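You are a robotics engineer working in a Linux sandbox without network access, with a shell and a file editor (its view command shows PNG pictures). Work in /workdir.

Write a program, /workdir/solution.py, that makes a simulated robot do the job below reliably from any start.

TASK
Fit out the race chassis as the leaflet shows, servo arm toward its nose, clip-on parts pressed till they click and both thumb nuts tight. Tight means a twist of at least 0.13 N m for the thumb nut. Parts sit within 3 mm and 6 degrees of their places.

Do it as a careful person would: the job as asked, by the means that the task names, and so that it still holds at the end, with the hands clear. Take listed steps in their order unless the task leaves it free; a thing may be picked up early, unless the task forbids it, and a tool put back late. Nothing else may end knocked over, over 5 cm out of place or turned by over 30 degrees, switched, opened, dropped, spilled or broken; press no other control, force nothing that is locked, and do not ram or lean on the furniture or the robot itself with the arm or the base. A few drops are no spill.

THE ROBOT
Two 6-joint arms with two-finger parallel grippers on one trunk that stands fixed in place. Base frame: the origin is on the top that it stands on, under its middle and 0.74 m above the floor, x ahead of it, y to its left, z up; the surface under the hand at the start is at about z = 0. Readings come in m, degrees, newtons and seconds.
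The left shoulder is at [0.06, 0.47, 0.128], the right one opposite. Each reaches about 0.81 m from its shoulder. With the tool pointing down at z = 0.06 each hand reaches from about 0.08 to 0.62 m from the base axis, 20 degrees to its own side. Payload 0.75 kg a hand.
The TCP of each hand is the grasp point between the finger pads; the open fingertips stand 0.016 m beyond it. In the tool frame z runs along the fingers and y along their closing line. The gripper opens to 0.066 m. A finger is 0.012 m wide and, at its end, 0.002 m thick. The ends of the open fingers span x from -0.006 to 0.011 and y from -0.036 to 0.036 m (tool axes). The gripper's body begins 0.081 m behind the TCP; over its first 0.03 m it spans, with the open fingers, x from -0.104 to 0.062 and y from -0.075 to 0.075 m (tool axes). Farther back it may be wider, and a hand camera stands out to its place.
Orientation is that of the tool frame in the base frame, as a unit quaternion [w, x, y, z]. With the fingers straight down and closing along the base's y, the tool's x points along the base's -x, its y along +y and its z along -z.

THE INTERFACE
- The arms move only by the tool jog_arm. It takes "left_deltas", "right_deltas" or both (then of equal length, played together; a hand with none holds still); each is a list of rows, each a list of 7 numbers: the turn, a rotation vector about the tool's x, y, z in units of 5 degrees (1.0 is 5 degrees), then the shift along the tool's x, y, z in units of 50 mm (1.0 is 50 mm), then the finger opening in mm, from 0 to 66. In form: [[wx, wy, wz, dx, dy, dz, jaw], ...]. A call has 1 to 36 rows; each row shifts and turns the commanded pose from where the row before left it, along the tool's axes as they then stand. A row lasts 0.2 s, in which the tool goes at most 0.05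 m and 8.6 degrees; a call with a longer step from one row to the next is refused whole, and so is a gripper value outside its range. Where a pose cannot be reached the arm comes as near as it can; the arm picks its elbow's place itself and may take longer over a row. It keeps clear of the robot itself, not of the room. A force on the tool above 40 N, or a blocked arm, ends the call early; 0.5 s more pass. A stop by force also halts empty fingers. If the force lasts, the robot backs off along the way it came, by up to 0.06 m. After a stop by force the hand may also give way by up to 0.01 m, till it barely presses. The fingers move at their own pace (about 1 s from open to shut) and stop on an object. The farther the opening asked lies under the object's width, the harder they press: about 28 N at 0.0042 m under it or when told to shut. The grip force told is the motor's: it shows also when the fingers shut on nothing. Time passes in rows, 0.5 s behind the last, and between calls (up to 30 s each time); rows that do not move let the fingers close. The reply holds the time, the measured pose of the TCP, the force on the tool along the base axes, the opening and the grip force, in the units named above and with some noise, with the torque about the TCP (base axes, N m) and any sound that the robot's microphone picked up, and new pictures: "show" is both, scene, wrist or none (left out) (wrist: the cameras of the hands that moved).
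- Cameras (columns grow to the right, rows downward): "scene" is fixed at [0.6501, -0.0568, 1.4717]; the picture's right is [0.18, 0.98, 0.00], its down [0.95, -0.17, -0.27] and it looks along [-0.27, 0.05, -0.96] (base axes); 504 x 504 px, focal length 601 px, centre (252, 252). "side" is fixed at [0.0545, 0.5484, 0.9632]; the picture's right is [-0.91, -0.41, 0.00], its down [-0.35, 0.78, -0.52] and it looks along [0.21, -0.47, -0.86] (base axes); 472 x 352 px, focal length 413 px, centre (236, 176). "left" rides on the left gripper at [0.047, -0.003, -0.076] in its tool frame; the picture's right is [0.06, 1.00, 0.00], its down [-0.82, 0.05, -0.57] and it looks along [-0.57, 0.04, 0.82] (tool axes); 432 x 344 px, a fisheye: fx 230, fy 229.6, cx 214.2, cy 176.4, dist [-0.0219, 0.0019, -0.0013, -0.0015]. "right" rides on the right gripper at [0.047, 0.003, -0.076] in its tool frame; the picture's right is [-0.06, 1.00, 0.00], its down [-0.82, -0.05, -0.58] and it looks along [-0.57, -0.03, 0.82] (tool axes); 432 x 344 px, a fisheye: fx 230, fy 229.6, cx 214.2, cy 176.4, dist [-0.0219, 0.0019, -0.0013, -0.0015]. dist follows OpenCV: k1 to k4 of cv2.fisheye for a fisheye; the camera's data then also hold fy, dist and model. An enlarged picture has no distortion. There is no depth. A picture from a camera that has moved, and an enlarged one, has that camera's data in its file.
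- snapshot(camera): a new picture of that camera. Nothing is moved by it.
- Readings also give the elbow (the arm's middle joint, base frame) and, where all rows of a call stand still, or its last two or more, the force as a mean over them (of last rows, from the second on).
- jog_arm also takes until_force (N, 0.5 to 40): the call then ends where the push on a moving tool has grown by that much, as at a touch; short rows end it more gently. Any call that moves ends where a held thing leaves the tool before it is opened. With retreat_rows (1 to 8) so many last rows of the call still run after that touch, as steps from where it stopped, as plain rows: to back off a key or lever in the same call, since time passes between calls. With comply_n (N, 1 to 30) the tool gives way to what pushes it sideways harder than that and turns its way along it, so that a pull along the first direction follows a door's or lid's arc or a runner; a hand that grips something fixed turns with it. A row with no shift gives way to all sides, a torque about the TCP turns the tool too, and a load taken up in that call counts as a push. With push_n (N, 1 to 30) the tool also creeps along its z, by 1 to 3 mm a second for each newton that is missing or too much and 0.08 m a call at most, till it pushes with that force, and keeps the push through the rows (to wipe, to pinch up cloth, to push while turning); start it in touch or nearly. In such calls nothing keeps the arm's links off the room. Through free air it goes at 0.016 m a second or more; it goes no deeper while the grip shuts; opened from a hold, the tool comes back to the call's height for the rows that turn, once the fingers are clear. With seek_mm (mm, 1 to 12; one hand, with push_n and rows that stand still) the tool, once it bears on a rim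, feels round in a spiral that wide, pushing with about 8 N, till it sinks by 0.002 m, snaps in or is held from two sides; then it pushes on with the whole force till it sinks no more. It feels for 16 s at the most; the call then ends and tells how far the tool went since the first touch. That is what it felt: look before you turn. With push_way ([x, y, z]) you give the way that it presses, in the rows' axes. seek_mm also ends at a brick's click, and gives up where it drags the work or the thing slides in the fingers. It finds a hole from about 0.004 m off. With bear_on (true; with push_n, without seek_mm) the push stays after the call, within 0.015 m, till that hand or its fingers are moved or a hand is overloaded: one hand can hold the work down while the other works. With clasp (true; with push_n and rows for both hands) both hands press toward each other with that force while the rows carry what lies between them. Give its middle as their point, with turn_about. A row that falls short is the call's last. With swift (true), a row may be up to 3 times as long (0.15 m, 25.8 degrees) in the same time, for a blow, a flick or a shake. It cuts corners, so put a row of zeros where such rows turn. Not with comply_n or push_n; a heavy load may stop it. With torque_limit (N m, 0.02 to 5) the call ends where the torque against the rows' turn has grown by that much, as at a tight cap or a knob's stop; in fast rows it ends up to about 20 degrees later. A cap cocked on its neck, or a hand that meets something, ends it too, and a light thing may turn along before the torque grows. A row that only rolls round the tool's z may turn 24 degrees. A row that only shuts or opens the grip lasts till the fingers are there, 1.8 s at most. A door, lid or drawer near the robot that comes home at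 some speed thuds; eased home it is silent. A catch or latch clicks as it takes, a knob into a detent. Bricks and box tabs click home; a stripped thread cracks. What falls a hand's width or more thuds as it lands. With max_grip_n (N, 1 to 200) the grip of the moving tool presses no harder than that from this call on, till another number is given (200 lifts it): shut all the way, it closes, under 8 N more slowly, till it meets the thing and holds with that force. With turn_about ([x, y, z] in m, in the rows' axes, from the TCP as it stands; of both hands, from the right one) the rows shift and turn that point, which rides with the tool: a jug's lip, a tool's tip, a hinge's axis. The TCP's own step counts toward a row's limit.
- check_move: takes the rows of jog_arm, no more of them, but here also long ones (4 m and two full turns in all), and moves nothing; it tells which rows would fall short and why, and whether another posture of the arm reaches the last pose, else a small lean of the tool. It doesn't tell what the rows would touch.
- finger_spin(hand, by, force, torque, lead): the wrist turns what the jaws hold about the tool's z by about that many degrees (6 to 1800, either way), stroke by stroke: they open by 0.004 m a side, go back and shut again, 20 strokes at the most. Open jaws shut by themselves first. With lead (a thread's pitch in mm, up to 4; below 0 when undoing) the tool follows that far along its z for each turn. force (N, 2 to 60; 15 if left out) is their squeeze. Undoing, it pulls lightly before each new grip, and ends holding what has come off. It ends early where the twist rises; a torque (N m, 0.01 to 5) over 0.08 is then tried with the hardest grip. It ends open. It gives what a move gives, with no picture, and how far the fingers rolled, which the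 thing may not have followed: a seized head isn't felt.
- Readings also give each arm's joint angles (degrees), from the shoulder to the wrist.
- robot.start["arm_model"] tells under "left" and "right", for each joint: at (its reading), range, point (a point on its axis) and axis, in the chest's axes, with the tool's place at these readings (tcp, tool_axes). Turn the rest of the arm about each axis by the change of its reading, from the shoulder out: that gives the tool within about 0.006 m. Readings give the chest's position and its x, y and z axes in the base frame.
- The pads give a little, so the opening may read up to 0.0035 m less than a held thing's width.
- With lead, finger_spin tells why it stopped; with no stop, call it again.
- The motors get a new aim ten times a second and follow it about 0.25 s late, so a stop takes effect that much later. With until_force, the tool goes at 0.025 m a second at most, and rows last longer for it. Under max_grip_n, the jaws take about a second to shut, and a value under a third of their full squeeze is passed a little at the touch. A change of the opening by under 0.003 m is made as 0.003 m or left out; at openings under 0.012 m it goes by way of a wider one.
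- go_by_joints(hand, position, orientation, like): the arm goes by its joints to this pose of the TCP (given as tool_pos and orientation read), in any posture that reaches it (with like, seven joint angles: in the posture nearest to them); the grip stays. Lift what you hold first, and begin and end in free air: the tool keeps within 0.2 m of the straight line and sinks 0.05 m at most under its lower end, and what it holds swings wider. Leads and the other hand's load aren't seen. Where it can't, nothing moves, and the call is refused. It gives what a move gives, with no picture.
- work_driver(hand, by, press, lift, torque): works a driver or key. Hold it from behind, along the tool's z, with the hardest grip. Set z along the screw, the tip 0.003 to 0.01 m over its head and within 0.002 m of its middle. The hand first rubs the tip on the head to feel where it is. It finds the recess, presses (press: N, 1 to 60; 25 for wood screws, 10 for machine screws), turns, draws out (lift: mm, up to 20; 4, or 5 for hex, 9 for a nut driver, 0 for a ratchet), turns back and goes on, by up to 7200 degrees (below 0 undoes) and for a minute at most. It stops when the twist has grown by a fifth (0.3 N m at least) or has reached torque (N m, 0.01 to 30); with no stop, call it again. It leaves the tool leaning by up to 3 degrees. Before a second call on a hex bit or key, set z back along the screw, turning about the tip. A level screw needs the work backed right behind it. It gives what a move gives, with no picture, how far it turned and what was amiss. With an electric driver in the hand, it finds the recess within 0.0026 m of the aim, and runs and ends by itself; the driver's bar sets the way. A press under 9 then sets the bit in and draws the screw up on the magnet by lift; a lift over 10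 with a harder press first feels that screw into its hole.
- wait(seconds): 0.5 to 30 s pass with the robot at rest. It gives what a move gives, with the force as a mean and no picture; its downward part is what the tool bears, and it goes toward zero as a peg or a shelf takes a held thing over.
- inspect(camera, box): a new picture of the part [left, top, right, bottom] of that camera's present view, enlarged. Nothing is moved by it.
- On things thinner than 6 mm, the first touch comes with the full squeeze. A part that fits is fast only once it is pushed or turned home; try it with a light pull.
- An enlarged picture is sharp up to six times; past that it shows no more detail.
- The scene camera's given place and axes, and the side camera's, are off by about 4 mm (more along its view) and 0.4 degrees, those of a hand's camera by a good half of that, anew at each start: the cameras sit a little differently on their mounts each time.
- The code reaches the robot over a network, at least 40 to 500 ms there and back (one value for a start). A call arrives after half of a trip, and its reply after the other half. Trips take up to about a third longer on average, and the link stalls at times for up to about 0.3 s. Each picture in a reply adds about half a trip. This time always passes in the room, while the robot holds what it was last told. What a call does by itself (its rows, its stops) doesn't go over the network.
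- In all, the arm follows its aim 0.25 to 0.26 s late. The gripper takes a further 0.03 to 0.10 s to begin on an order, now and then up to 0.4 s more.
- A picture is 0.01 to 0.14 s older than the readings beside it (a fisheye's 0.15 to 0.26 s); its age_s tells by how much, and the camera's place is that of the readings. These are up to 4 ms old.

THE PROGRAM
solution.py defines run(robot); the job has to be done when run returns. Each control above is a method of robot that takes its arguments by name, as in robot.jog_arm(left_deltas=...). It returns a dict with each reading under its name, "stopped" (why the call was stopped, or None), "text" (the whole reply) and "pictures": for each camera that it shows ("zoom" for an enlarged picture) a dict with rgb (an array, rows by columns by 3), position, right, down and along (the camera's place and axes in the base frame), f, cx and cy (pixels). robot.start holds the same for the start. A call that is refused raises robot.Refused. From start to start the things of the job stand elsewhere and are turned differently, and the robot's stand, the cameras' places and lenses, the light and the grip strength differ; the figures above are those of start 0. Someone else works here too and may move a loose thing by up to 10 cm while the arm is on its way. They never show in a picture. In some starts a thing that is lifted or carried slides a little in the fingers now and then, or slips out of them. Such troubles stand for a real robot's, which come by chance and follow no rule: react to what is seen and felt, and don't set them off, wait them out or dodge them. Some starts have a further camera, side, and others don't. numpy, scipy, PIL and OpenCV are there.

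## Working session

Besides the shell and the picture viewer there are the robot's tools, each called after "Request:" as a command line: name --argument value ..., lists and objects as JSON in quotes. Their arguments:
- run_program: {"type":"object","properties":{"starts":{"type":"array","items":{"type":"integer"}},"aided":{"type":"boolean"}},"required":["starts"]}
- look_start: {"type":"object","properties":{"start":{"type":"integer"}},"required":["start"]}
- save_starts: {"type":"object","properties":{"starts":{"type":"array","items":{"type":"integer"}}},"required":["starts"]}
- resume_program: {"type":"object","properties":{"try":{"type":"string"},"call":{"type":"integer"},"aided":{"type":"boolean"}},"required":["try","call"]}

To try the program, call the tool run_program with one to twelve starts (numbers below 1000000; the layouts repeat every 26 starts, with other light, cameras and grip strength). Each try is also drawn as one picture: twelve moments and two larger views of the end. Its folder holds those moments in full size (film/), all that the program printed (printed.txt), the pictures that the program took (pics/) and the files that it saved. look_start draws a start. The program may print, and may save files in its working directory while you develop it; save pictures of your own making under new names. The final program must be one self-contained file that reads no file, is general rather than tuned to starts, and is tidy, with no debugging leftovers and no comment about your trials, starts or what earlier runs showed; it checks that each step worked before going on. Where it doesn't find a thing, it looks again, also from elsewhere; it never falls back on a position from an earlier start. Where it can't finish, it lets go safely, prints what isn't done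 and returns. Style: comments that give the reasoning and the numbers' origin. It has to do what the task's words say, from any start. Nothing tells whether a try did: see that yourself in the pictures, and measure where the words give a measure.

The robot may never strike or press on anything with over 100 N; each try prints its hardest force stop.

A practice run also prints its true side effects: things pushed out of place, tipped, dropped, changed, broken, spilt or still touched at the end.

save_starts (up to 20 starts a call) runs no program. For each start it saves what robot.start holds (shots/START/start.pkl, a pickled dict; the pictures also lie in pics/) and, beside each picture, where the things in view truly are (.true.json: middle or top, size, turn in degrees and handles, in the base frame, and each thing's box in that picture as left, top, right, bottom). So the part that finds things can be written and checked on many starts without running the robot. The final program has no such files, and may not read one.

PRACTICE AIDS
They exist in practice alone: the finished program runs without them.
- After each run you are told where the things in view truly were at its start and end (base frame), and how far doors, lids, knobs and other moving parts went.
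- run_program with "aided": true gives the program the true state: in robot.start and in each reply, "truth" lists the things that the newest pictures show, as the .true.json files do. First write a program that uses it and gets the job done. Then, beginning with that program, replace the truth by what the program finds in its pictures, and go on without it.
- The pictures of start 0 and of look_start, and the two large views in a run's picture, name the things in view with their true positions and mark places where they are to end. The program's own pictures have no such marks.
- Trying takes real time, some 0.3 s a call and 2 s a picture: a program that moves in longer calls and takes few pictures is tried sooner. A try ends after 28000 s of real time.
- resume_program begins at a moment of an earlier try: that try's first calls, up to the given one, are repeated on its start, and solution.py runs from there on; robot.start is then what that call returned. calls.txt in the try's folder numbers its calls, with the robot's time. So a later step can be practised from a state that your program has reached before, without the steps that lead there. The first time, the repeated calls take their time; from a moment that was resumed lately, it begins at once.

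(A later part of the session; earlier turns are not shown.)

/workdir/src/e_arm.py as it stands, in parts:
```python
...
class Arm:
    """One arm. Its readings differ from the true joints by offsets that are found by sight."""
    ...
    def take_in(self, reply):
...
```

```bash
cd /workdir; cat src/e_arm.py; cat build.py rec.py x1.py; cat dev.py
```

```text
# ----------------------------------------------------------------------------
# The arms
# ----------------------------------------------------------------------------

# Lengths of the links, from robot.start["arm_model"].
UPPER_ARM, FOREARM, WRIST = np.array([59.55, 0, 300]), 300.0, 199.8
# The joints' ranges less a margin; the elbow also keeps 16 degrees away from full stretch.
JOINTS_LOW = np.array([-165, -98, 27, -110, 8, -168])
JOINTS_HIGH = np.array([165, 66, 170, 110, 122, 168])
# Torque for each degree that a joint trails its aim (N m), and how far friction holds it back.
JOINT_STIFFNESS = np.radians([43, 265, 227, 10.4, 37, 10.4])
JOINT_LAG = np.array([0.2, 0.5, 0.55, 0.1, 0.3, 0.1])
OPEN = 66.0


class Stopped(Exception):
    """A move ended before its last row."""


def upright(yaw):
    """The tool's turn with the fingers straight down; at yaw 0 the camera is on the robot's side."""
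    return turn(Z * yaw) @ turn(Y * 180)


class Arm:
    """One arm. Its readings differ from the true joints by offsets that are found by sight."""

    def __init__(self, robot, name):
        self.robot, self.name, self.side = robot, name, -1 if name == 'left' else 1
        start = robot.start
        self.shoulder = 1000 * np.add(start['arm_model'][name]['point'][1], start['chest position'])
        self.offsets = np.zeros(6)
        self.lens = start['pictures'][name]
        axes = np.c_[self.lens['right'], self.lens['down'], self.lens['along']]
        camera = pose(Rotation.from_matrix(axes).as_matrix(), np.multiply(self.lens['position'], 1000))
        self.mount = inv(self.read_pose(start)) @ camera
        self.take_in(start)
        self.aim, self.jaw = self.reading.copy(), OPEN
        self.lead = np.array([-JOINT_LAG, JOINT_LAG])

    # Kinematics

    def chain(self, q):
        """The tool's pose, and a point on each joint's axis with the axis itself."""
        T, points, axes = shift(*self.shoulder), [], []
        spin = Z * self.side
        links = [(0, 0, 0), (0, 0, 0), UPPER_ARM, (0, 0, FOREARM), (0, 0, 0), (0, 0, 0)]
        for link, axis, degrees in zip(links, [spin, Y, Y, spin, Y, spin], q):
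            T = T @ shift(*link) @ turn(axis * degrees)
            points.append(T[:3, 3])
            axes.append(T[:3, :3] @ axis)
        return T @ shift(z=WRIST), np.array(points), np.array(axes)

    def place(self, q):
        return self.chain(q)[0]

    def rates(self, q, point=(0, 0, 0)):
        """Turn and shift of a point of the tool for one degree of each joint."""
        T, points, axes = self.chain(q)
        return np.c_[axes, np.cross(axes, apply(T, point) - points) * math.radians(1)].T

    def solve(self, T, slack=0.0):
        """The joints, elbow up, that give this pose; None if it is out of reach."""
        x, y, z = apply(T, (0, 0, -WRIST)) - self.shoulder
        reach, upper = math.hypot(x, y, z), length(UPPER_ARM)
        bend = (reach ** 2 - upper ** 2 - FOREARM ** 2) / (2 * upper * FOREARM)
        if abs(bend) >= 1:
            return None
        kink = math.degrees(math.atan2(UPPER_ARM[0], UPPER_ARM[2]))
        rise = math.acos((reach ** 2 + upper ** 2 - FOREARM ** 2) / (2 * reach * upper))
        waist = math.degrees(math.atan2(y, x))
        shoulder = math.degrees(math.atan2(math.hypot(x, y), z) - rise) - kink
        elbow = math.degrees(math.acos(bend)) + kink
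        W = inv(turn(Z * waist) @ turn(Y * (shoulder + elbow))) @ T
        roll, pitch, twist = np.degrees([math.atan2(W[1, 2], W[0, 2]), math.acos(min(W[2, 2], 1)),
                                         math.atan2(W[2, 1], -W[2, 0])])
        q = np.array([waist * self.side, shoulder, elbow, roll * self.side, pitch, twist * self.side])
        return q if (q > JOINTS_LOW - slack).all() and (q < JOINTS_HIGH + slack).all() else None

    # Readings

    def read_pose(self, reply):
        w, x, y, z = reply[self.name + '_orientation']
        return pose(Rotation.from_quat([x, y, z, w]).as_matrix(),
                    np.multiply(reply[self.name + '_tool_pos'], 1000))

    def take_in(self, reply):
        # The joints are told to 0.1 degree only; the tool's pose gives the next digit.
        q = np.delete(reply[self.name + '_joint angles'], 2)
        J = self.rates(q) / 0.04
        error = gap(self.read_pose(reply), self.place(q)) / 0.04
        self.reading = q + np.linalg.solve(J.T @ J + np.eye(6) / 0.04 ** 2, J.T @ error)
        self.width = 1000 * reply[self.name + '_gripper_width']
        self.reply = reply

    @property
    def joints(self):
        return self.reading + self.offsets

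    @property
    def tool(self):
        return self.place(self.joints)

    # Moves

    def call(self, control, **arguments):
        reply = getattr(self.robot, control)(**arguments)
        self.take_in(reply)
        return reply

    def play(self, aims, jaw=None, hold=0, **options):
        """Leads the aim through these joint readings, in rows that jog_arm takes."""
        self.jaw = self.jaw if jaw is None else float(np.clip(jaw, 0, OPEN))
        steps, q, T = [], self.aim, self.place(self.aim)
        pending = list(aims)
        pending += (pending[-1:] or [q]) * hold
        while pending:
            T_next = self.place(pending[0])
            step = inv(T) @ T_next
            if length(step[:3, 3]) > 49 or length(turn_of(step)) > 8.5:
                pending.insert(0, (q + pending[0]) / 2)
                continue
            q, T = pending.pop(0), T_next
            steps.append((q, [*(turn_of(step) / 5), *(step[:3, 3] / 50), self.jaw]))
        for first in range(0, len(steps), 36):
            batch = steps[first:first + 36]
            rows = [[float(v) for v in row] for _, row in batch]
            reply = self.call('jog_arm', **{self.name + '_deltas': rows}, **options)
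            self.aim = batch[-1][0]
            if reply['stopped'] or 'out of reach' in reply['text']:
                self.aim = self.reading.copy()
                raise Stopped(reply['stopped'] or 'out of reach')

    def aim_for(self, q, q_before):
        """The aim that brings the joints from q_before to q against their friction."""
        way = np.clip((q - q_before) / 0.06, -1, 1)
        return q - self.offsets + self.lead[0] * (1 - way) / 2 + self.lead[1] * (1 + way) / 2

    def learn_lead(self, q_before):
        """Notes how far each joint that has just moved freely trails its aim."""
        moved = self.joints - q_before
        for j in np.flatnonzero(np.abs(moved) > 0.12):
            k = int(moved[j] > 0)
            change = self.aim[j] - self.reading[j] - self.lead[k, j]
            self.lead[k, j] += 0.7 * change
            self.lead[1 - k, j] += 0.3 * change

    def line(self, T, start=None, pace=12.0):
        """Joints along the straight line to T, at most pace mm or half as many degrees apart."""
        start = self.tool if start is None else start
        step = gap(T, start)
        count = math.ceil(max(length(step[3:]), 2 * length(step[:3]), 0.1) / pace)
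        path = [self.solve(nudge(start, step * k / count, start[:3, 3]), slack=6)
                for k in range(1, count + 1)]
        if any(q is None for q in path):
            raise Stopped('out of reach')
        return path

    def glide(self, T, pace=12.0, jaw=None, hold=1, free=True):
        """Moves the tool along a straight line to T."""
        path = [self.joints] + self.line(T, pace=pace)
        # The way that each joint goes is judged over the last few rows.
        self.play([self.aim_for(q, path[max(0, k - 3)]) for k, q in enumerate(path[1:])], jaw, hold)
        if free:
            self.learn_lead(path[max(0, len(path) - 5)])
import sys,glob
def build(extra=None,skip=()):
    s='\n\n\n'.join(open(f).read().strip('\n') for f in sorted(glob.glob('/workdir/src/*.py')) if not any(k in f for k in skip))+'\n'
    for f in extra or []: s+='\n\n'+open(f).read()
    open('/workdir/solution.py','w').write(s)
if __name__=='__main__': build(sys.argv[1:])
import pickle
class Rec:
    def __init__(s,robot): s.r=robot;s.start=robot.start;s.Refused=robot.Refused;s.log=[('start',robot.start)];s.tag=''
    def __getattr__(s,n):
        def f(**k):
            r=getattr(s.r,n)(**k);s.log.append((n,s.tag,k,r));return r
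        return f
    def save(s): pickle.dump(s.log,open('log.pkl','wb'))
np.set_printoptions(precision=2,suppress=True,linewidth=200)
def jq(a,q,jaw=None):
    n=int(max(np.abs(q-a.joints).max()/5,3));a.play([a.aim+(q-a.offsets-a.aim)*(1-np.cos(np.pi*k/n))/2 for k in range(1,n+1)],jaw,2)
def run(robot):
    R=Rec(robot);L=Arm(R,'left');A=Arm(R,'right');D=[]
    for a in(A,L):
        T=shift(300,-400*a.side,250)@upright(0);q=Rotation.from_matrix(T[:3,:3]).as_quat()
        r=a.call('go_by_joints',hand=a.name,position=list(T[:3,3]/1e3),orientation=[float(v) for v in np.roll(q,1)]);print(r['text'][:200],a.solve(T)-a.reading)
        a.aim=a.solve(T);a.play([],hold=3);print(a.aim-a.reading)
    for q in([57,-27,115,0,80,50],[57,15,65,0,90,50],[57,36,39,0,91,50],[57,43,28,0,91,50]):
        q=np.array(q,float);jq(a,q);amp=np.array([1.5,3,3,1.5,1.5,1.5]);E=[]
        for t in np.r_[1,np.linspace(1,-1,13)[1:],np.linspace(-1,1,13)[1:]]:
            u=q+amp*t;a.play([u]);E.append(u-a.reading)
        E=np.array(E);lo,hi=E[7:13].mean(0),E[-6:].mean(0);print(q[1],'centre',(lo+hi)/2,'half',(hi-lo)/2,'sd',E[-6:].std(0))
import pickle,glob,sys,json,time
import numpy as np, cv2
np.set_printoptions(precision=2,suppress=True,linewidth=200)
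for _f in sorted(glob.glob('/workdir/src/*.py')): exec(compile(open(_f).read(),_f,'exec'))
from tools import montage
def frame_of(c): return pose(Rotation.from_matrix(np.c_[c['right'],c['down'],c['along']]).as_matrix(),np.array(c['position'])*1e3)
def tool_of(r,h):
    q=r[h+'_orientation'];return pose(Rotation.from_quat([q[1],q[2],q[3],q[0]]).as_matrix(),np.array(r[h+'_tool_pos'])*1e3)
def views(run,tag):
    L=pickle.load(open(f'/workdir/runs/{run}/log.pkl','rb'));out=[];last=L[0][1]
    for i,e in enumerate(L[1:],1):
        if 'clock' in e[3]: last=e[3]
        if e[0]=='inspect' and e[1]==tag:
            c=e[3]['pictures']['zoom'];p=Picture(c,frame_of(c));p.i=i;p.hand=e[2]['camera'];p.read=last;p.start=L[0][1];p.raw=p.frame.copy();out.append(p)
    return out
def draw(p,items,k=1.5,crop=None,text=''):
    im=cv2.resize(p.rgb[...,::-1],None,fx=k,fy=k,interpolation=cv2.INTER_CUBIC);allp=[]
    for it in items:
        shape,T=it[:2];others=it[2] if len(it)>2 else ()
        w=visible_edges(shape,T,p,others)
        if not len(w): continue
        e=Edges(shape,T,p,w,2.5);_,wt=e.match(np.zeros(len(w)),0.8);wt=wt/e.share
        for u,g in zip(e.pixel,wt):
            cv2.circle(im,tuple(int(v) for v in np.round(((u+.5)*k-.5)*16)),12,(0,255,0) if g>.5 else (255,0,255),-1,cv2.LINE_AA,4)
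        allp.append(e.pixel)
    if crop is not None and allp:
        a=np.concatenate(allp)*k;c=(a.min(0)+a.max(0))/2;r=(a.max(0)-a.min(0)).max()/2+crop
        im=cv2.getRectSubPix(im,(int(2*r),int(2*r)),tuple(np.round(c)))
    im=np.ascontiguousarray(im[::-1,::-1]);cv2.putText(im,f"{getattr(p,'i','')} {text}",(3,16),0,0.55,(0,0,255),2)
    return im
def bundle(build,par,free,obs,iters=4,reach=4,sigma=2.0,doubt=(5,5,5,20,20,20)):
    """obs: list of [picture,T,others]; refines par (dict) and the Ts."""
    par=dict(par);par0=dict(par)
    for it in range(iters):
        counts=[];orig=Shape.samples_on
        Shape.samples_on=staticmethod(lambda a,b,s:(counts.append(orig(a,b,s)),counts[-1])[1])
        S=build(par);V=[]
        for n in free:
            c=iter(counts);Shape.samples_on=staticmethod(lambda a,b,s:next(c))
            q=dict(par);q[n]+=0.02;V.append(build(q))
        Shape.samples_on=staticmethod(orig)
        n=len(free);H=np.eye(n)/sigma**2;g=np.array([par0[k]-par[k] for k in free])/sigma**2;sup=[];res=[]
        for o in obs:
            p=o[0];oth=o[2] if len(o)>2 else ()
            f=fit(S,o[1],[p],reach,doubt,oth);o[1]=T=f.T;sup.append(f.support)
            w=visible_edges(S,T,p,oth);e=Edges(S,T,p,w,reach*1.5)
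            off,wt=e.match(np.zeros(len(w)),max(0.7,reach/2.5*(1-it/iters)))
            eye=apply(inv(T),p.frame[:3,3])
            J=np.array([((p.project(apply(T,v.edge_points(eye,w)[0]))-e.pixel)*e.normal).sum(1)/0.02 for v in V]).T
            J[np.abs(J)>50]=0
            A=e.rates;Q=np.linalg.inv(A.T*wt@A+np.diag(1/np.square(doubt)));B=J.T*wt@A
            H+=J.T*wt@J-B@Q@B.T;g+=J.T*wt@off-B@Q@(A.T*wt@off);res.append(np.sqrt(wt@off**2/wt.sum()))
        d=np.linalg.solve(H,g)
        for k,v in zip(free,d): par[k]+=v
    sd=np.sqrt(np.diag(np.linalg.inv(H)))
    print('support %.2f min %.2f rms %.2f'%(np.mean(sup),np.min(sup),np.mean(res)),' '.join(f'{k}={par[k]:.2f}'+(f'(~{s:.1f})' if s>.25 else '') for k,s in zip(free,sd)))
    return par
def rectify(p,T,o,a,b,ra,rb,k=6,step=5):
    A,B=np.meshgrid(np.arange(ra[0]*k,ra[1]*k)/k,np.arange(rb[1]*k,rb[0]*k,-1)/k)
    Q=np.array(o)+A[...,None]*a+B[...,None]*b
    u=p.project(apply(T,Q)).astype('f4');im=cv2.remap(p.rgb[...,::-1],u[...,0],u[...,1],cv2.INTER_CUBIC)
    for i in range(-500,500,step):
        for j in range(-500,500,step):
            if ra[0]<i<ra[1] and rb[0]<j<rb[1]: cv2.circle(im,(int((i-ra[0])*k),int((rb[1]-j)*k)),1,(0,0,255) if i%10==0 and j%10==0 else (0,255,255),-1)
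    for i in range(-500,500,10):
        if ra[0]<i<ra[1]: cv2.putText(im,str(i),(int((i-ra[0])*k)-8,12),0,0.4,(0,0,255))
        if rb[0]<i<rb[1]: cv2.putText(im,str(i),(0,int((rb[1]-i)*k)+4),0,0.4,(0,0,255))
    return im
def bestviews(obs,c,n,count=2):
    sc=[]
    for o in obs:
        p,T=o[:2];e=apply(inv(T),p.frame[:3,3])-c;u=p.project(apply(T,c))
        sc.append((unit(e)@n)*p.f/length(e) if p.holds(u,45) else -9)
    return [obs[i] for i in np.argsort(sc)[::-1][:count]]
```

View /workdir/start0/pics/000_scene.png

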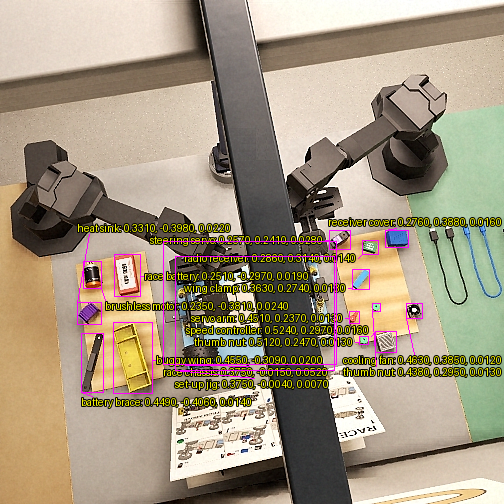

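View /workdir/pics/leaflet.png

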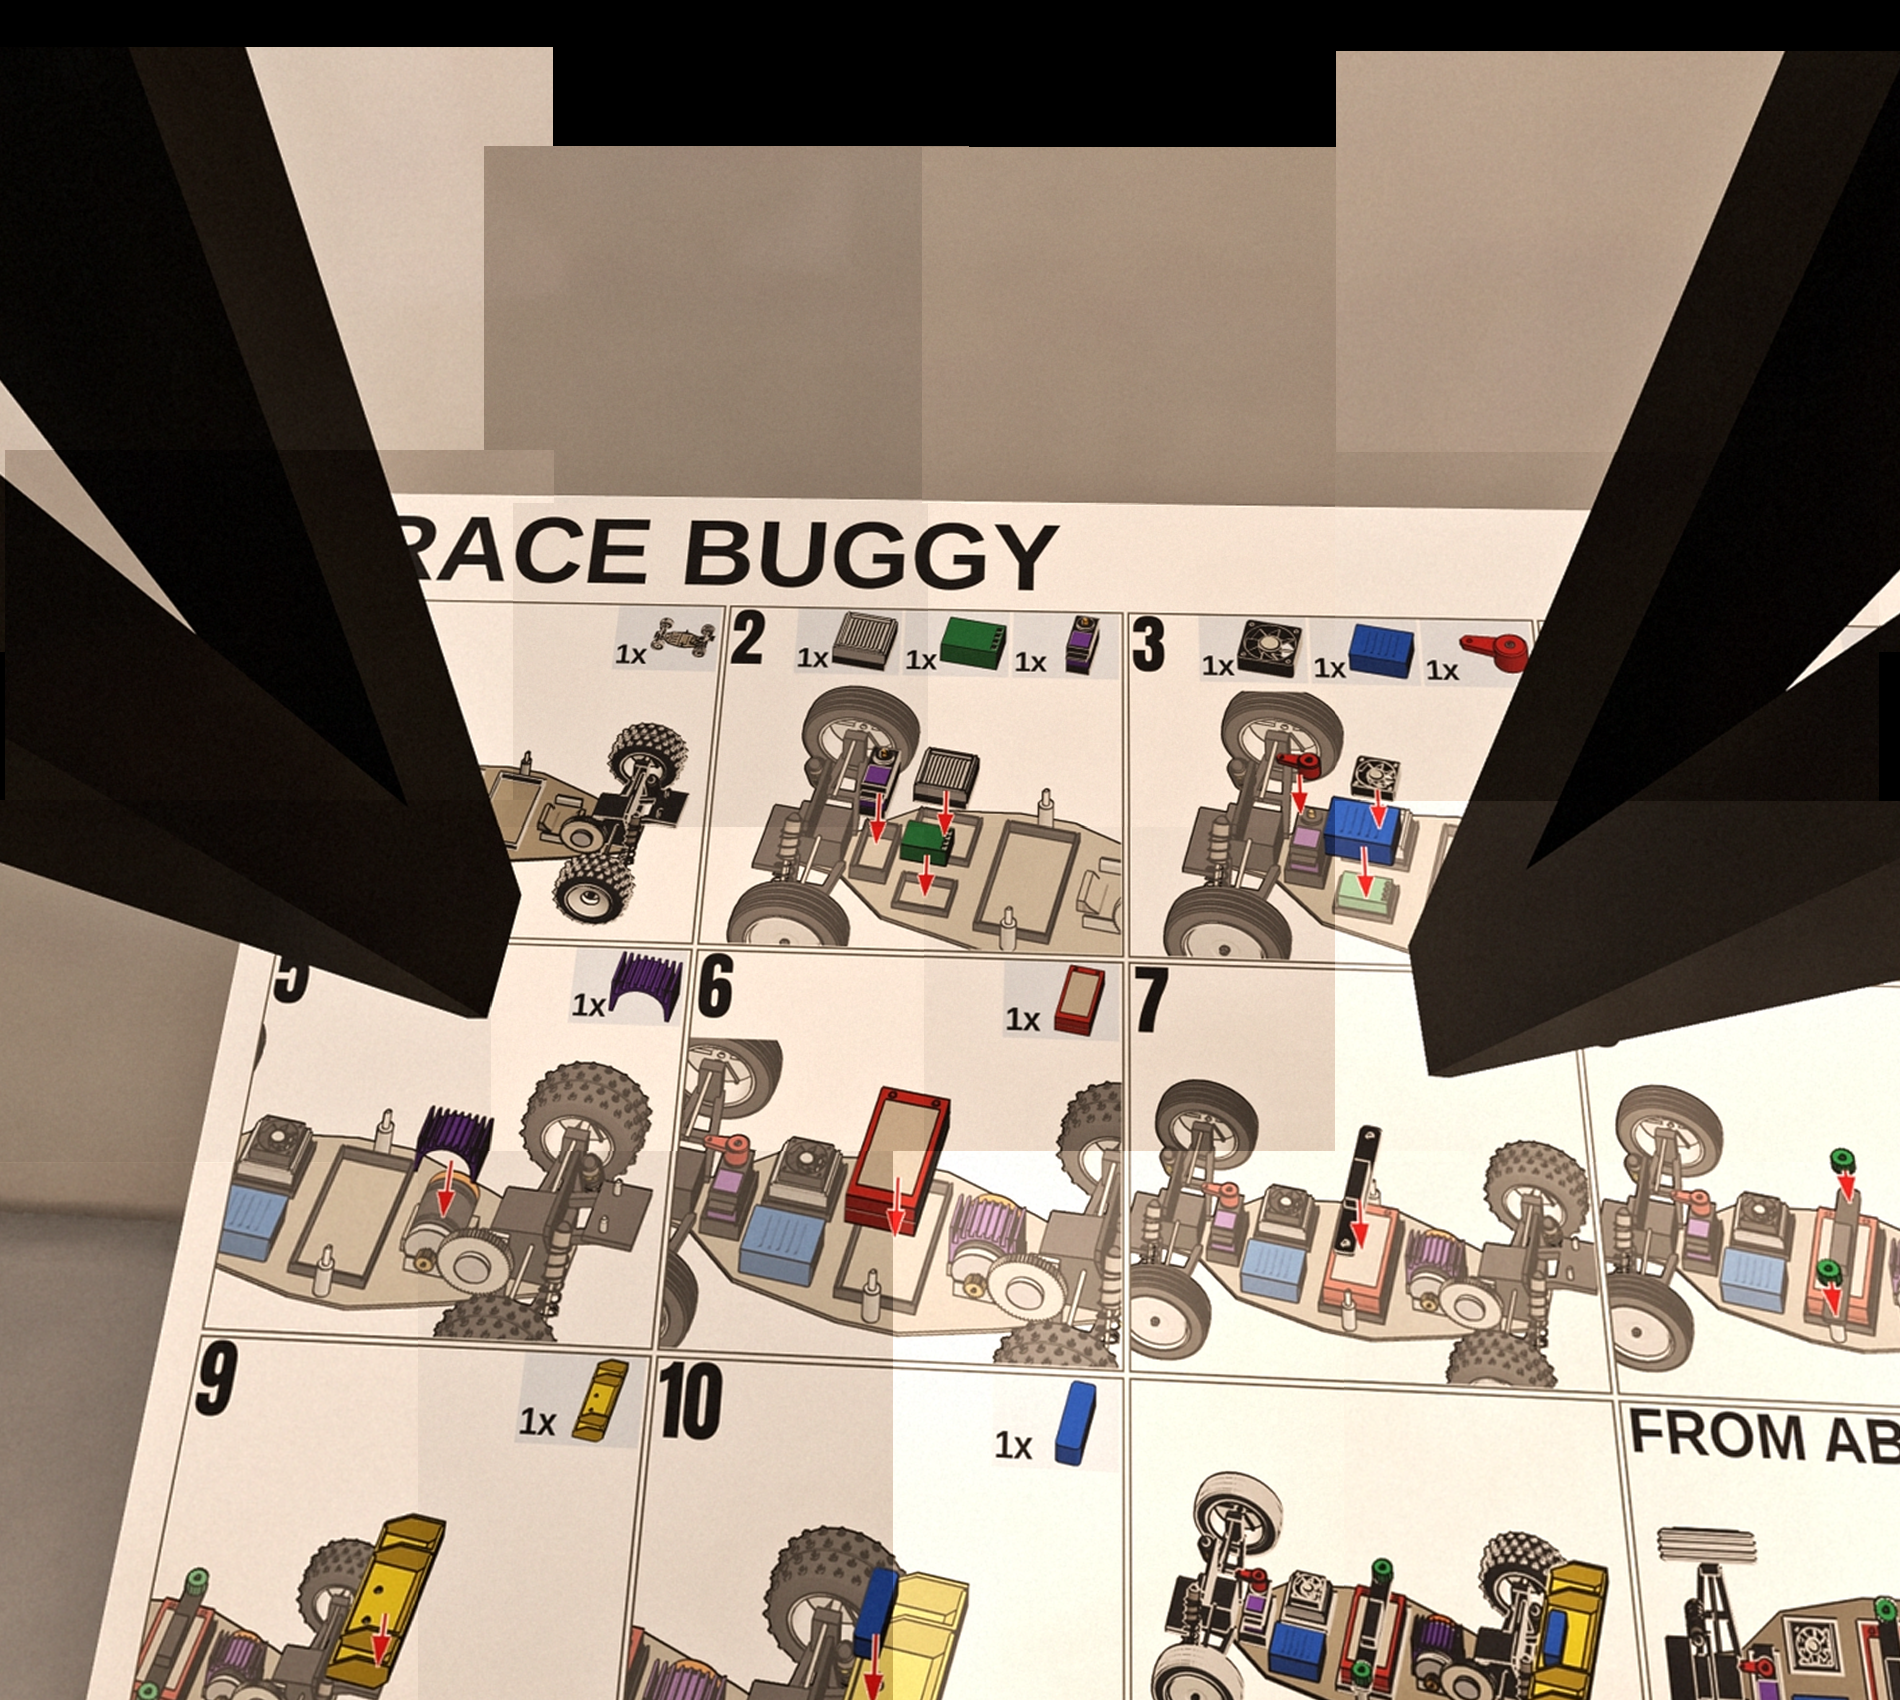

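```bash
cd /workdir; cat armfit.py | head -60; cat tools.py; ls shots/0 shots/0/pics; python -c "
import json
t=json.load(open('shots/0/pics/000_scene.true.json'))
print(json.dumps(t)[:3000])"
```

```text
from fit_chassis import *
from scipy.optimize import least_squares
import base0
np.set_printoptions(precision=2,suppress=True,linewidth=200)
V=views('009_start4','chassis');P,Ts=pickle.load(open('ch2.pkl','rb'))
def chain(h,q):
    s=base0.SG[h];T=shift(60,-470*s,128);out=[]
    for pre,ax,a in [((0,0,0),Z*s,q[0]),((0,0,0),Y,q[1]),((59.55,0,300),Y,q[2]),((0,0,200),Z*s,q[3]),((0,0,100),Y,q[4]),((0,0,105),Z*s,q[5])]:
        T=T@shift(*pre);out.append((T[:3,3].copy(),T[:3,:3]@ax));T=T@turn(ax*a)
    return T@shift(0,0,94.8),out
def grav(h,q):
    T,o=chain(h,q);pts=[(o[1][0]+o[2][0])/2,(o[2][0]+o[4][0])/2,apply(T,(-10,0,-110))];m=[0.8,0.7,0.9]
    return np.array([sum(np.cross(p-o[j][0],[0,0,-9.81*mm])@o[j][1] for k,(p,mm) in enumerate(zip(pts,m)) if j<=(1,3,5)[k])/1e3 for j in range(6)])
D=[]
for p,T in zip(V,Ts):
    h=p.hand;M=inv(tool_of(p.start,h))@frame_of(p.start['pictures'][h]);tool=p.raw@inv(M)
    q=base0.ik(h,tool[:3,3]/1e3,tool[:3,:3])[[0,1,3,4,5,6]]
    D.append(dict(h=h,q=q,M=M,cam=inv(T)@p.raw,g=grav(h,q),raw=p.raw))
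for i,d in enumerate(D): d['dir']=np.sign(d['q']-D[i-1]['q'])*(i%30>0)
def ex(x): return shift(*x[3:])@turn(x[:3])
def run(feat,show=False):
    nf=len(feat(D[0]))
    def res(x):
        C=shift(325,-6,22)@ex(x[:6]);r=[]
        for d in D:
            y=x[6:].reshape(2,-1)[int(d['h']=='right')]
            q=d['q']+(y[6:].reshape(nf,6)*feat(d)).sum(0)
            cam=chain(d['h'],q)[0]@d['M']@ex(y[:6])
            r.append(gap(C@d['cam'],cam,(0,0,250)))
        r=np.array(r);run.r=r
        return np.r_[(r/[.2,.2,.2,.7,.7,.7]).ravel(),x/10]
    x=least_squares(res,np.zeros(6+2*(6+6*nf)),loss='soft_l1').x
    print('rms',np.sqrt((run.r**2).mean(0)),'chassis',x[:6])
    for y in x[6:].reshape(2,-1): print(y.reshape(-1,6))
    return x


import cv2, numpy as np, sys, glob
def montage(files, out='pics/m.png', cols=3, size=None, rot=False, label=True):
    ims=[]
    for f in files:
        im=cv2.imread(f) if isinstance(f,str) else f.copy()
        if rot: im=np.ascontiguousarray(im[::-1,::-1])
        if size: 
            k=size/max(im.shape[:2]); im=cv2.resize(im,None,fx=k,fy=k,interpolation=cv2.INTER_CUBIC if k>1 else cv2.INTER_AREA)
        if label and isinstance(f,str): cv2.putText(im,f.split('/')[-1][:-4],(3,12),0,0.4,(0,0,255),1)
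        ims.append(im)
    H=max(i.shape[0] for i in ims);W=max(i.shape[1] for i in ims)
    cols=min(cols,len(ims))
    rows=(len(ims)+cols-1)//cols
    M=np.zeros((rows*H,cols*W,3),np.uint8)
    for k,i in enumerate(ims): M[k//cols*H:k//cols*H+i.shape[0],k%cols*W:k%cols*W+i.shape[1]]=i
    cv2.imwrite(out,M)
if __name__=='__main__':
    import argparse
    a=argparse.ArgumentParser();a.add_argument('f',nargs='+');a.add_argument('-c',type=int,default=3);a.add_argument('-s',type=int,default=None);a.add_argument('-r',action='store_true');a.add_argument('-o',default='pics/m.png')
    a=a.parse_args();montage(a.f,a.o,a.c,a.s,a.r)
shots/0:
pics
start.pkl

shots/0/pics:
000_left.json
000_left.png
000_left.true.json
000_right.json
000_right.png
000_right.true.json
000_scene.json
000_scene.png
000_scene.true.json
000_side.json
000_side.png
000_side.true.json
{"time_s": 0.0, "things": [{"name": "steering servo", "centre": [0.257, 0.241, 0.028], "size": [0.02, 0.054, 0.044], "yaw": 24.0, "tilt": 0, "foot_top_z": [0.006, 0.05], "box": [329, 230, 350, 249]}, {"name": "radio receiver", "centre": [0.286, 0.314, 0.014], "size": [0.034, 0.024, 0.016], "yaw": -117.0, "tilt": 0, "foot_top_z": [0.006, 0.022], "box": [362, 240, 378, 254]}, {"name": "speed controller", "centre": [0.524, 0.297, 0.016], "size": [0.04, 0.037, 0.022], "yaw": -174.0, "tilt": 13, "foot_top_z": [0.0, 0.031], "box": [375, 331, 396, 352]}, {"name": "brushless motor", "centre": [0.235, -0.381, 0.024], "size": [0.036, 0.065, 0.036], "yaw": -89.0, "tilt": 3, "foot_top_z": [0.005, 0.043], "box": [83, 261, 101, 288]}, {"name": "race battery", "centre": [0.251, -0.297, 0.019], "size": [0.047, 0.096, 0.025], "yaw": -89.0, "tilt": 0, "foot_top_z": [0.006, 0.031], "box": [114, 254, 140, 296]}, {"name": "battery brace", "centre":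 [0.449, -0.406, 0.014], "size": [0.018, 0.14, 0.015], "yaw": 69.0, "tilt": 0, "foot_top_z": [0.006, 0.021], "box": [81, 333, 103, 392]}, {"name": "buggy wing", "centre": [0.455, -0.309, 0.02], "size": [0.056, 0.154, 0.028], "yaw": 98.0, "tilt": 0, "foot_top_z": [0.006, 0.034], "box": [113, 322, 152, 393]}, {"name": "servo arm", "centre": [0.451, 0.237, 0.013], "size": [0.032, 0.016, 0.013], "yaw": -45.0, "tilt": 0, "foot_top_z": [0.006, 0.019], "box": [349, 311, 359, 323]}, {"name": "receiver cover", "centre": [0.276, 0.388, 0.016], "size": [0.048, 0.038, 0.021], "yaw": 85.0, "tilt": 12, "foot_top_z": [0.0, 0.032], "box": [385, 230, 408, 247]}, {"name": "cooling fan", "centre": [0.463, 0.385, 0.012], "size": [0.03, 0.03, 0.011], "yaw": 95.0, "tilt": 0, "foot_top_z": [0.006, 0.017], "box": [406, 303, 422, 318]}, {"name": "heat sink", "centre": [0.331, -0.398, 0.022], "size": [0.044, 0.028, 0.032], "yaw": 128.0, "tilt": 0, "foot_top_z": [0.006, 0.038], "box": [77, 302, 101, 324]}, {"name": "thumb nut", "centre": [0.512, 0.247, 0.013], "size": [0.019, 0.019, 0.013], "yaw": -73.0, "tilt": 0, "foot_top_z": [0.006, 0.019], "box": [359, 336, 368, 344]}, {"name": "thumb nut", "centre": [0.438, 0.295, 0.013], "size": [0.019, 0.019, 0.013], "yaw": -30.0, "tilt": 0, "foot_top_z": [0.006, 0.019], "box": [372, 303, 380, 311]}, {"name": "wing clamp", "centre": [0.363, 0.274, 0.013], "size": [0.016, 0.052, 0.014], "yaw": -139.0, "tilt": 0, "foot_top_z": [0.006, 0.02], "box": [352, 269, 369, 289]}, {"name": "race chassis", "centre": [0.375, -0.015, 0.052], "size": [0.394, 0.246, 0.094], "yaw": -90.0, "tilt": 0, "foot_top_z": [0.005, 0.099], "box": [163, 241, 336, 364]}, {"name": "set-up jig", "centre": [0.375, -0.004, 0.007], "size": [0.36, 0.264, 0.014], "yaw": -90.0, "tilt": 0, "foot_top_z":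 [0.0, 0.014], "box": [175, 256, 334, 370]}]}
```

```bash
cd /workdir; grep -n "def zoom\|def look\|def fish" -A14 base0.py | head -70; python - <<'E'
from dev import *
L=pickle.load(open('runs/009_start4/log.pkl','rb'))
st=L[0][1]
print({k:v for k,v in st['pictures']['left'].items() if k!='rgb'})
print([k for k in st])
class R: start=st
a=Arm(R,'left');Q=[]
n=0
for e in L[1:]:
    if 'clock' in e[3]: a.take_in(e[3]);Q.append(a.reading.copy());last=e[3]
    if e[0]=='inspect' and n<4: n+=1;print(e[2],{k:v for k,v in e[3]['pictures']['zoom'].items() if k in('f','cx','cy')},e[3]['pictures']['zoom']['rgb'].shape)
Q=np.unique(np.round(Q,3),axis=0)
for p in (0.0879,360/4096): print(p,np.abs(np.exp(2j*np.pi*Q/p).mean(0)))
print(last['text'])
E
```

```text
80:    def zoom(s,h,P,size,tag=''):
81-        c=s.camnow(h);u,d=proj(c,P);H,W=c['rgb'].shape[:2];w=min(H/2,max(W/12,c['f']*size/2/d))
82-        u=np.clip(u,[w,w],[W-w,H-w])
83-        return s.call('inspect',tag,camera=h,box=[int(u[0]-w),int(u[1]-w),int(u[0]+w),int(u[1]+w)])['pictures']['zoom']
84-    def viewpose(s,P,yaw,pitch,dist,off=12):
85-        R=down(yaw,pitch);a=np.radians(35-off)
86-        al=R@np.array([-np.sin(a),0,np.cos(a)])
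87-        return np.array(P)-al*dist-R@np.array([0.047,0,-0.076]),R
88-    def save(s): pickle.dump(s.log,open('log.pkl','wb'))
{'position': array([0.26, 0.17, 0.33]), 'right': array([-0.06,  1.  ,  0.01]), 'down': array([0.82, 0.04, 0.57]), 'along': array([ 0.57,  0.04, -0.82]), 'f': 230.0, 'cx': 214.2, 'cy': 176.4, 'fy': 229.6, 'dist': array([-0.02,  0.  , -0.  , -0.  ]), 'model': 'fisheye', 'age_s': 0.197}
['stopped', 'text', 'clock', 'left_tool_pos', 'left_orientation', 'left_contact_force', 'left_ft_torque', 'left_gripper_width', 'left_grip_force', 'left_joint angles', 'left_elbow', 'right_tool_pos', 'right_orientation', 'right_contact_force', 'right_ft_torque', 'right_gripper_width', 'right_grip_force', 'right_joint angles', 'right_elbow', 'chest position', 'chest axes', 'truth', 'pictures', 'arm_model']
{'camera': 'right', 'box': [132, 23, 299, 190]} {'f': 466.3, 'cx': 211.9, 'cy': 400.5} (432, 432, 3)
{'camera': 'right', 'box': [131, 25, 300, 194]} {'f': 462.6, 'cx': 212.1, 'cy': 391.4} (432, 432, 3)
{'camera': 'right', 'box': [135, 24, 302, 191]} {'f': 467.5, 'cx': 203.2, 'cy': 398.8} (432, 432, 3)
{'camera': 'right', 'box': [134, 21, 302, 189]} {'f': 460.3, 'cx': 204.6, 'cy': 403.8} (432, 432, 3)
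0.0879 [0.17 0.   0.07 0.14 0.07 0.21]
0.087890625 [0.18 0.01 0.07 0.14 0.08 0.21]
clock: 445.8
left_tool_pos: [0.3001, 0.3502, 0.2512]
left_orientation: [-0.002, 0.0, 1.0, -0.004]
left_contact_force: [-0.2, -0.3, -0.1]
left_ft_torque: [-0.01, 0.01, 0.01]
left_gripper_width: 0.0661
left_grip_force: 0.1
left_joint angles: [26.1, -17.1, 0.0, 103.5, 0.5, 93.6, 26.0]
left_elbow: [0.032, 0.4839, 0.432]
right_tool_pos: [0.3006, -0.3488, 0.2475]
right_orientation: [-0.004, -0.001, 1.0, 0.006]
right_contact_force: [8.2, 4.6, 4.3]
right_ft_torque: [0.19, -0.19, -0.04]
right_gripper_width: 0.0661
right_grip_force: 0.1
right_joint angles: [26.1, -16.8, 0.0, 104.0, 0.9, 93.0, 25.9]
right_elbow: [0.0339, -0.4831, 0.4321]
right joints allow a turn about the tool's z of: [150.0, -200.0]
chest position: [-0.0, -0.0001, 0.128]
chest axes: [[1.0, 0.0, 0.0], [0.0, 1.0, 0.0], [0.0, 0.0, 1.0]]
```

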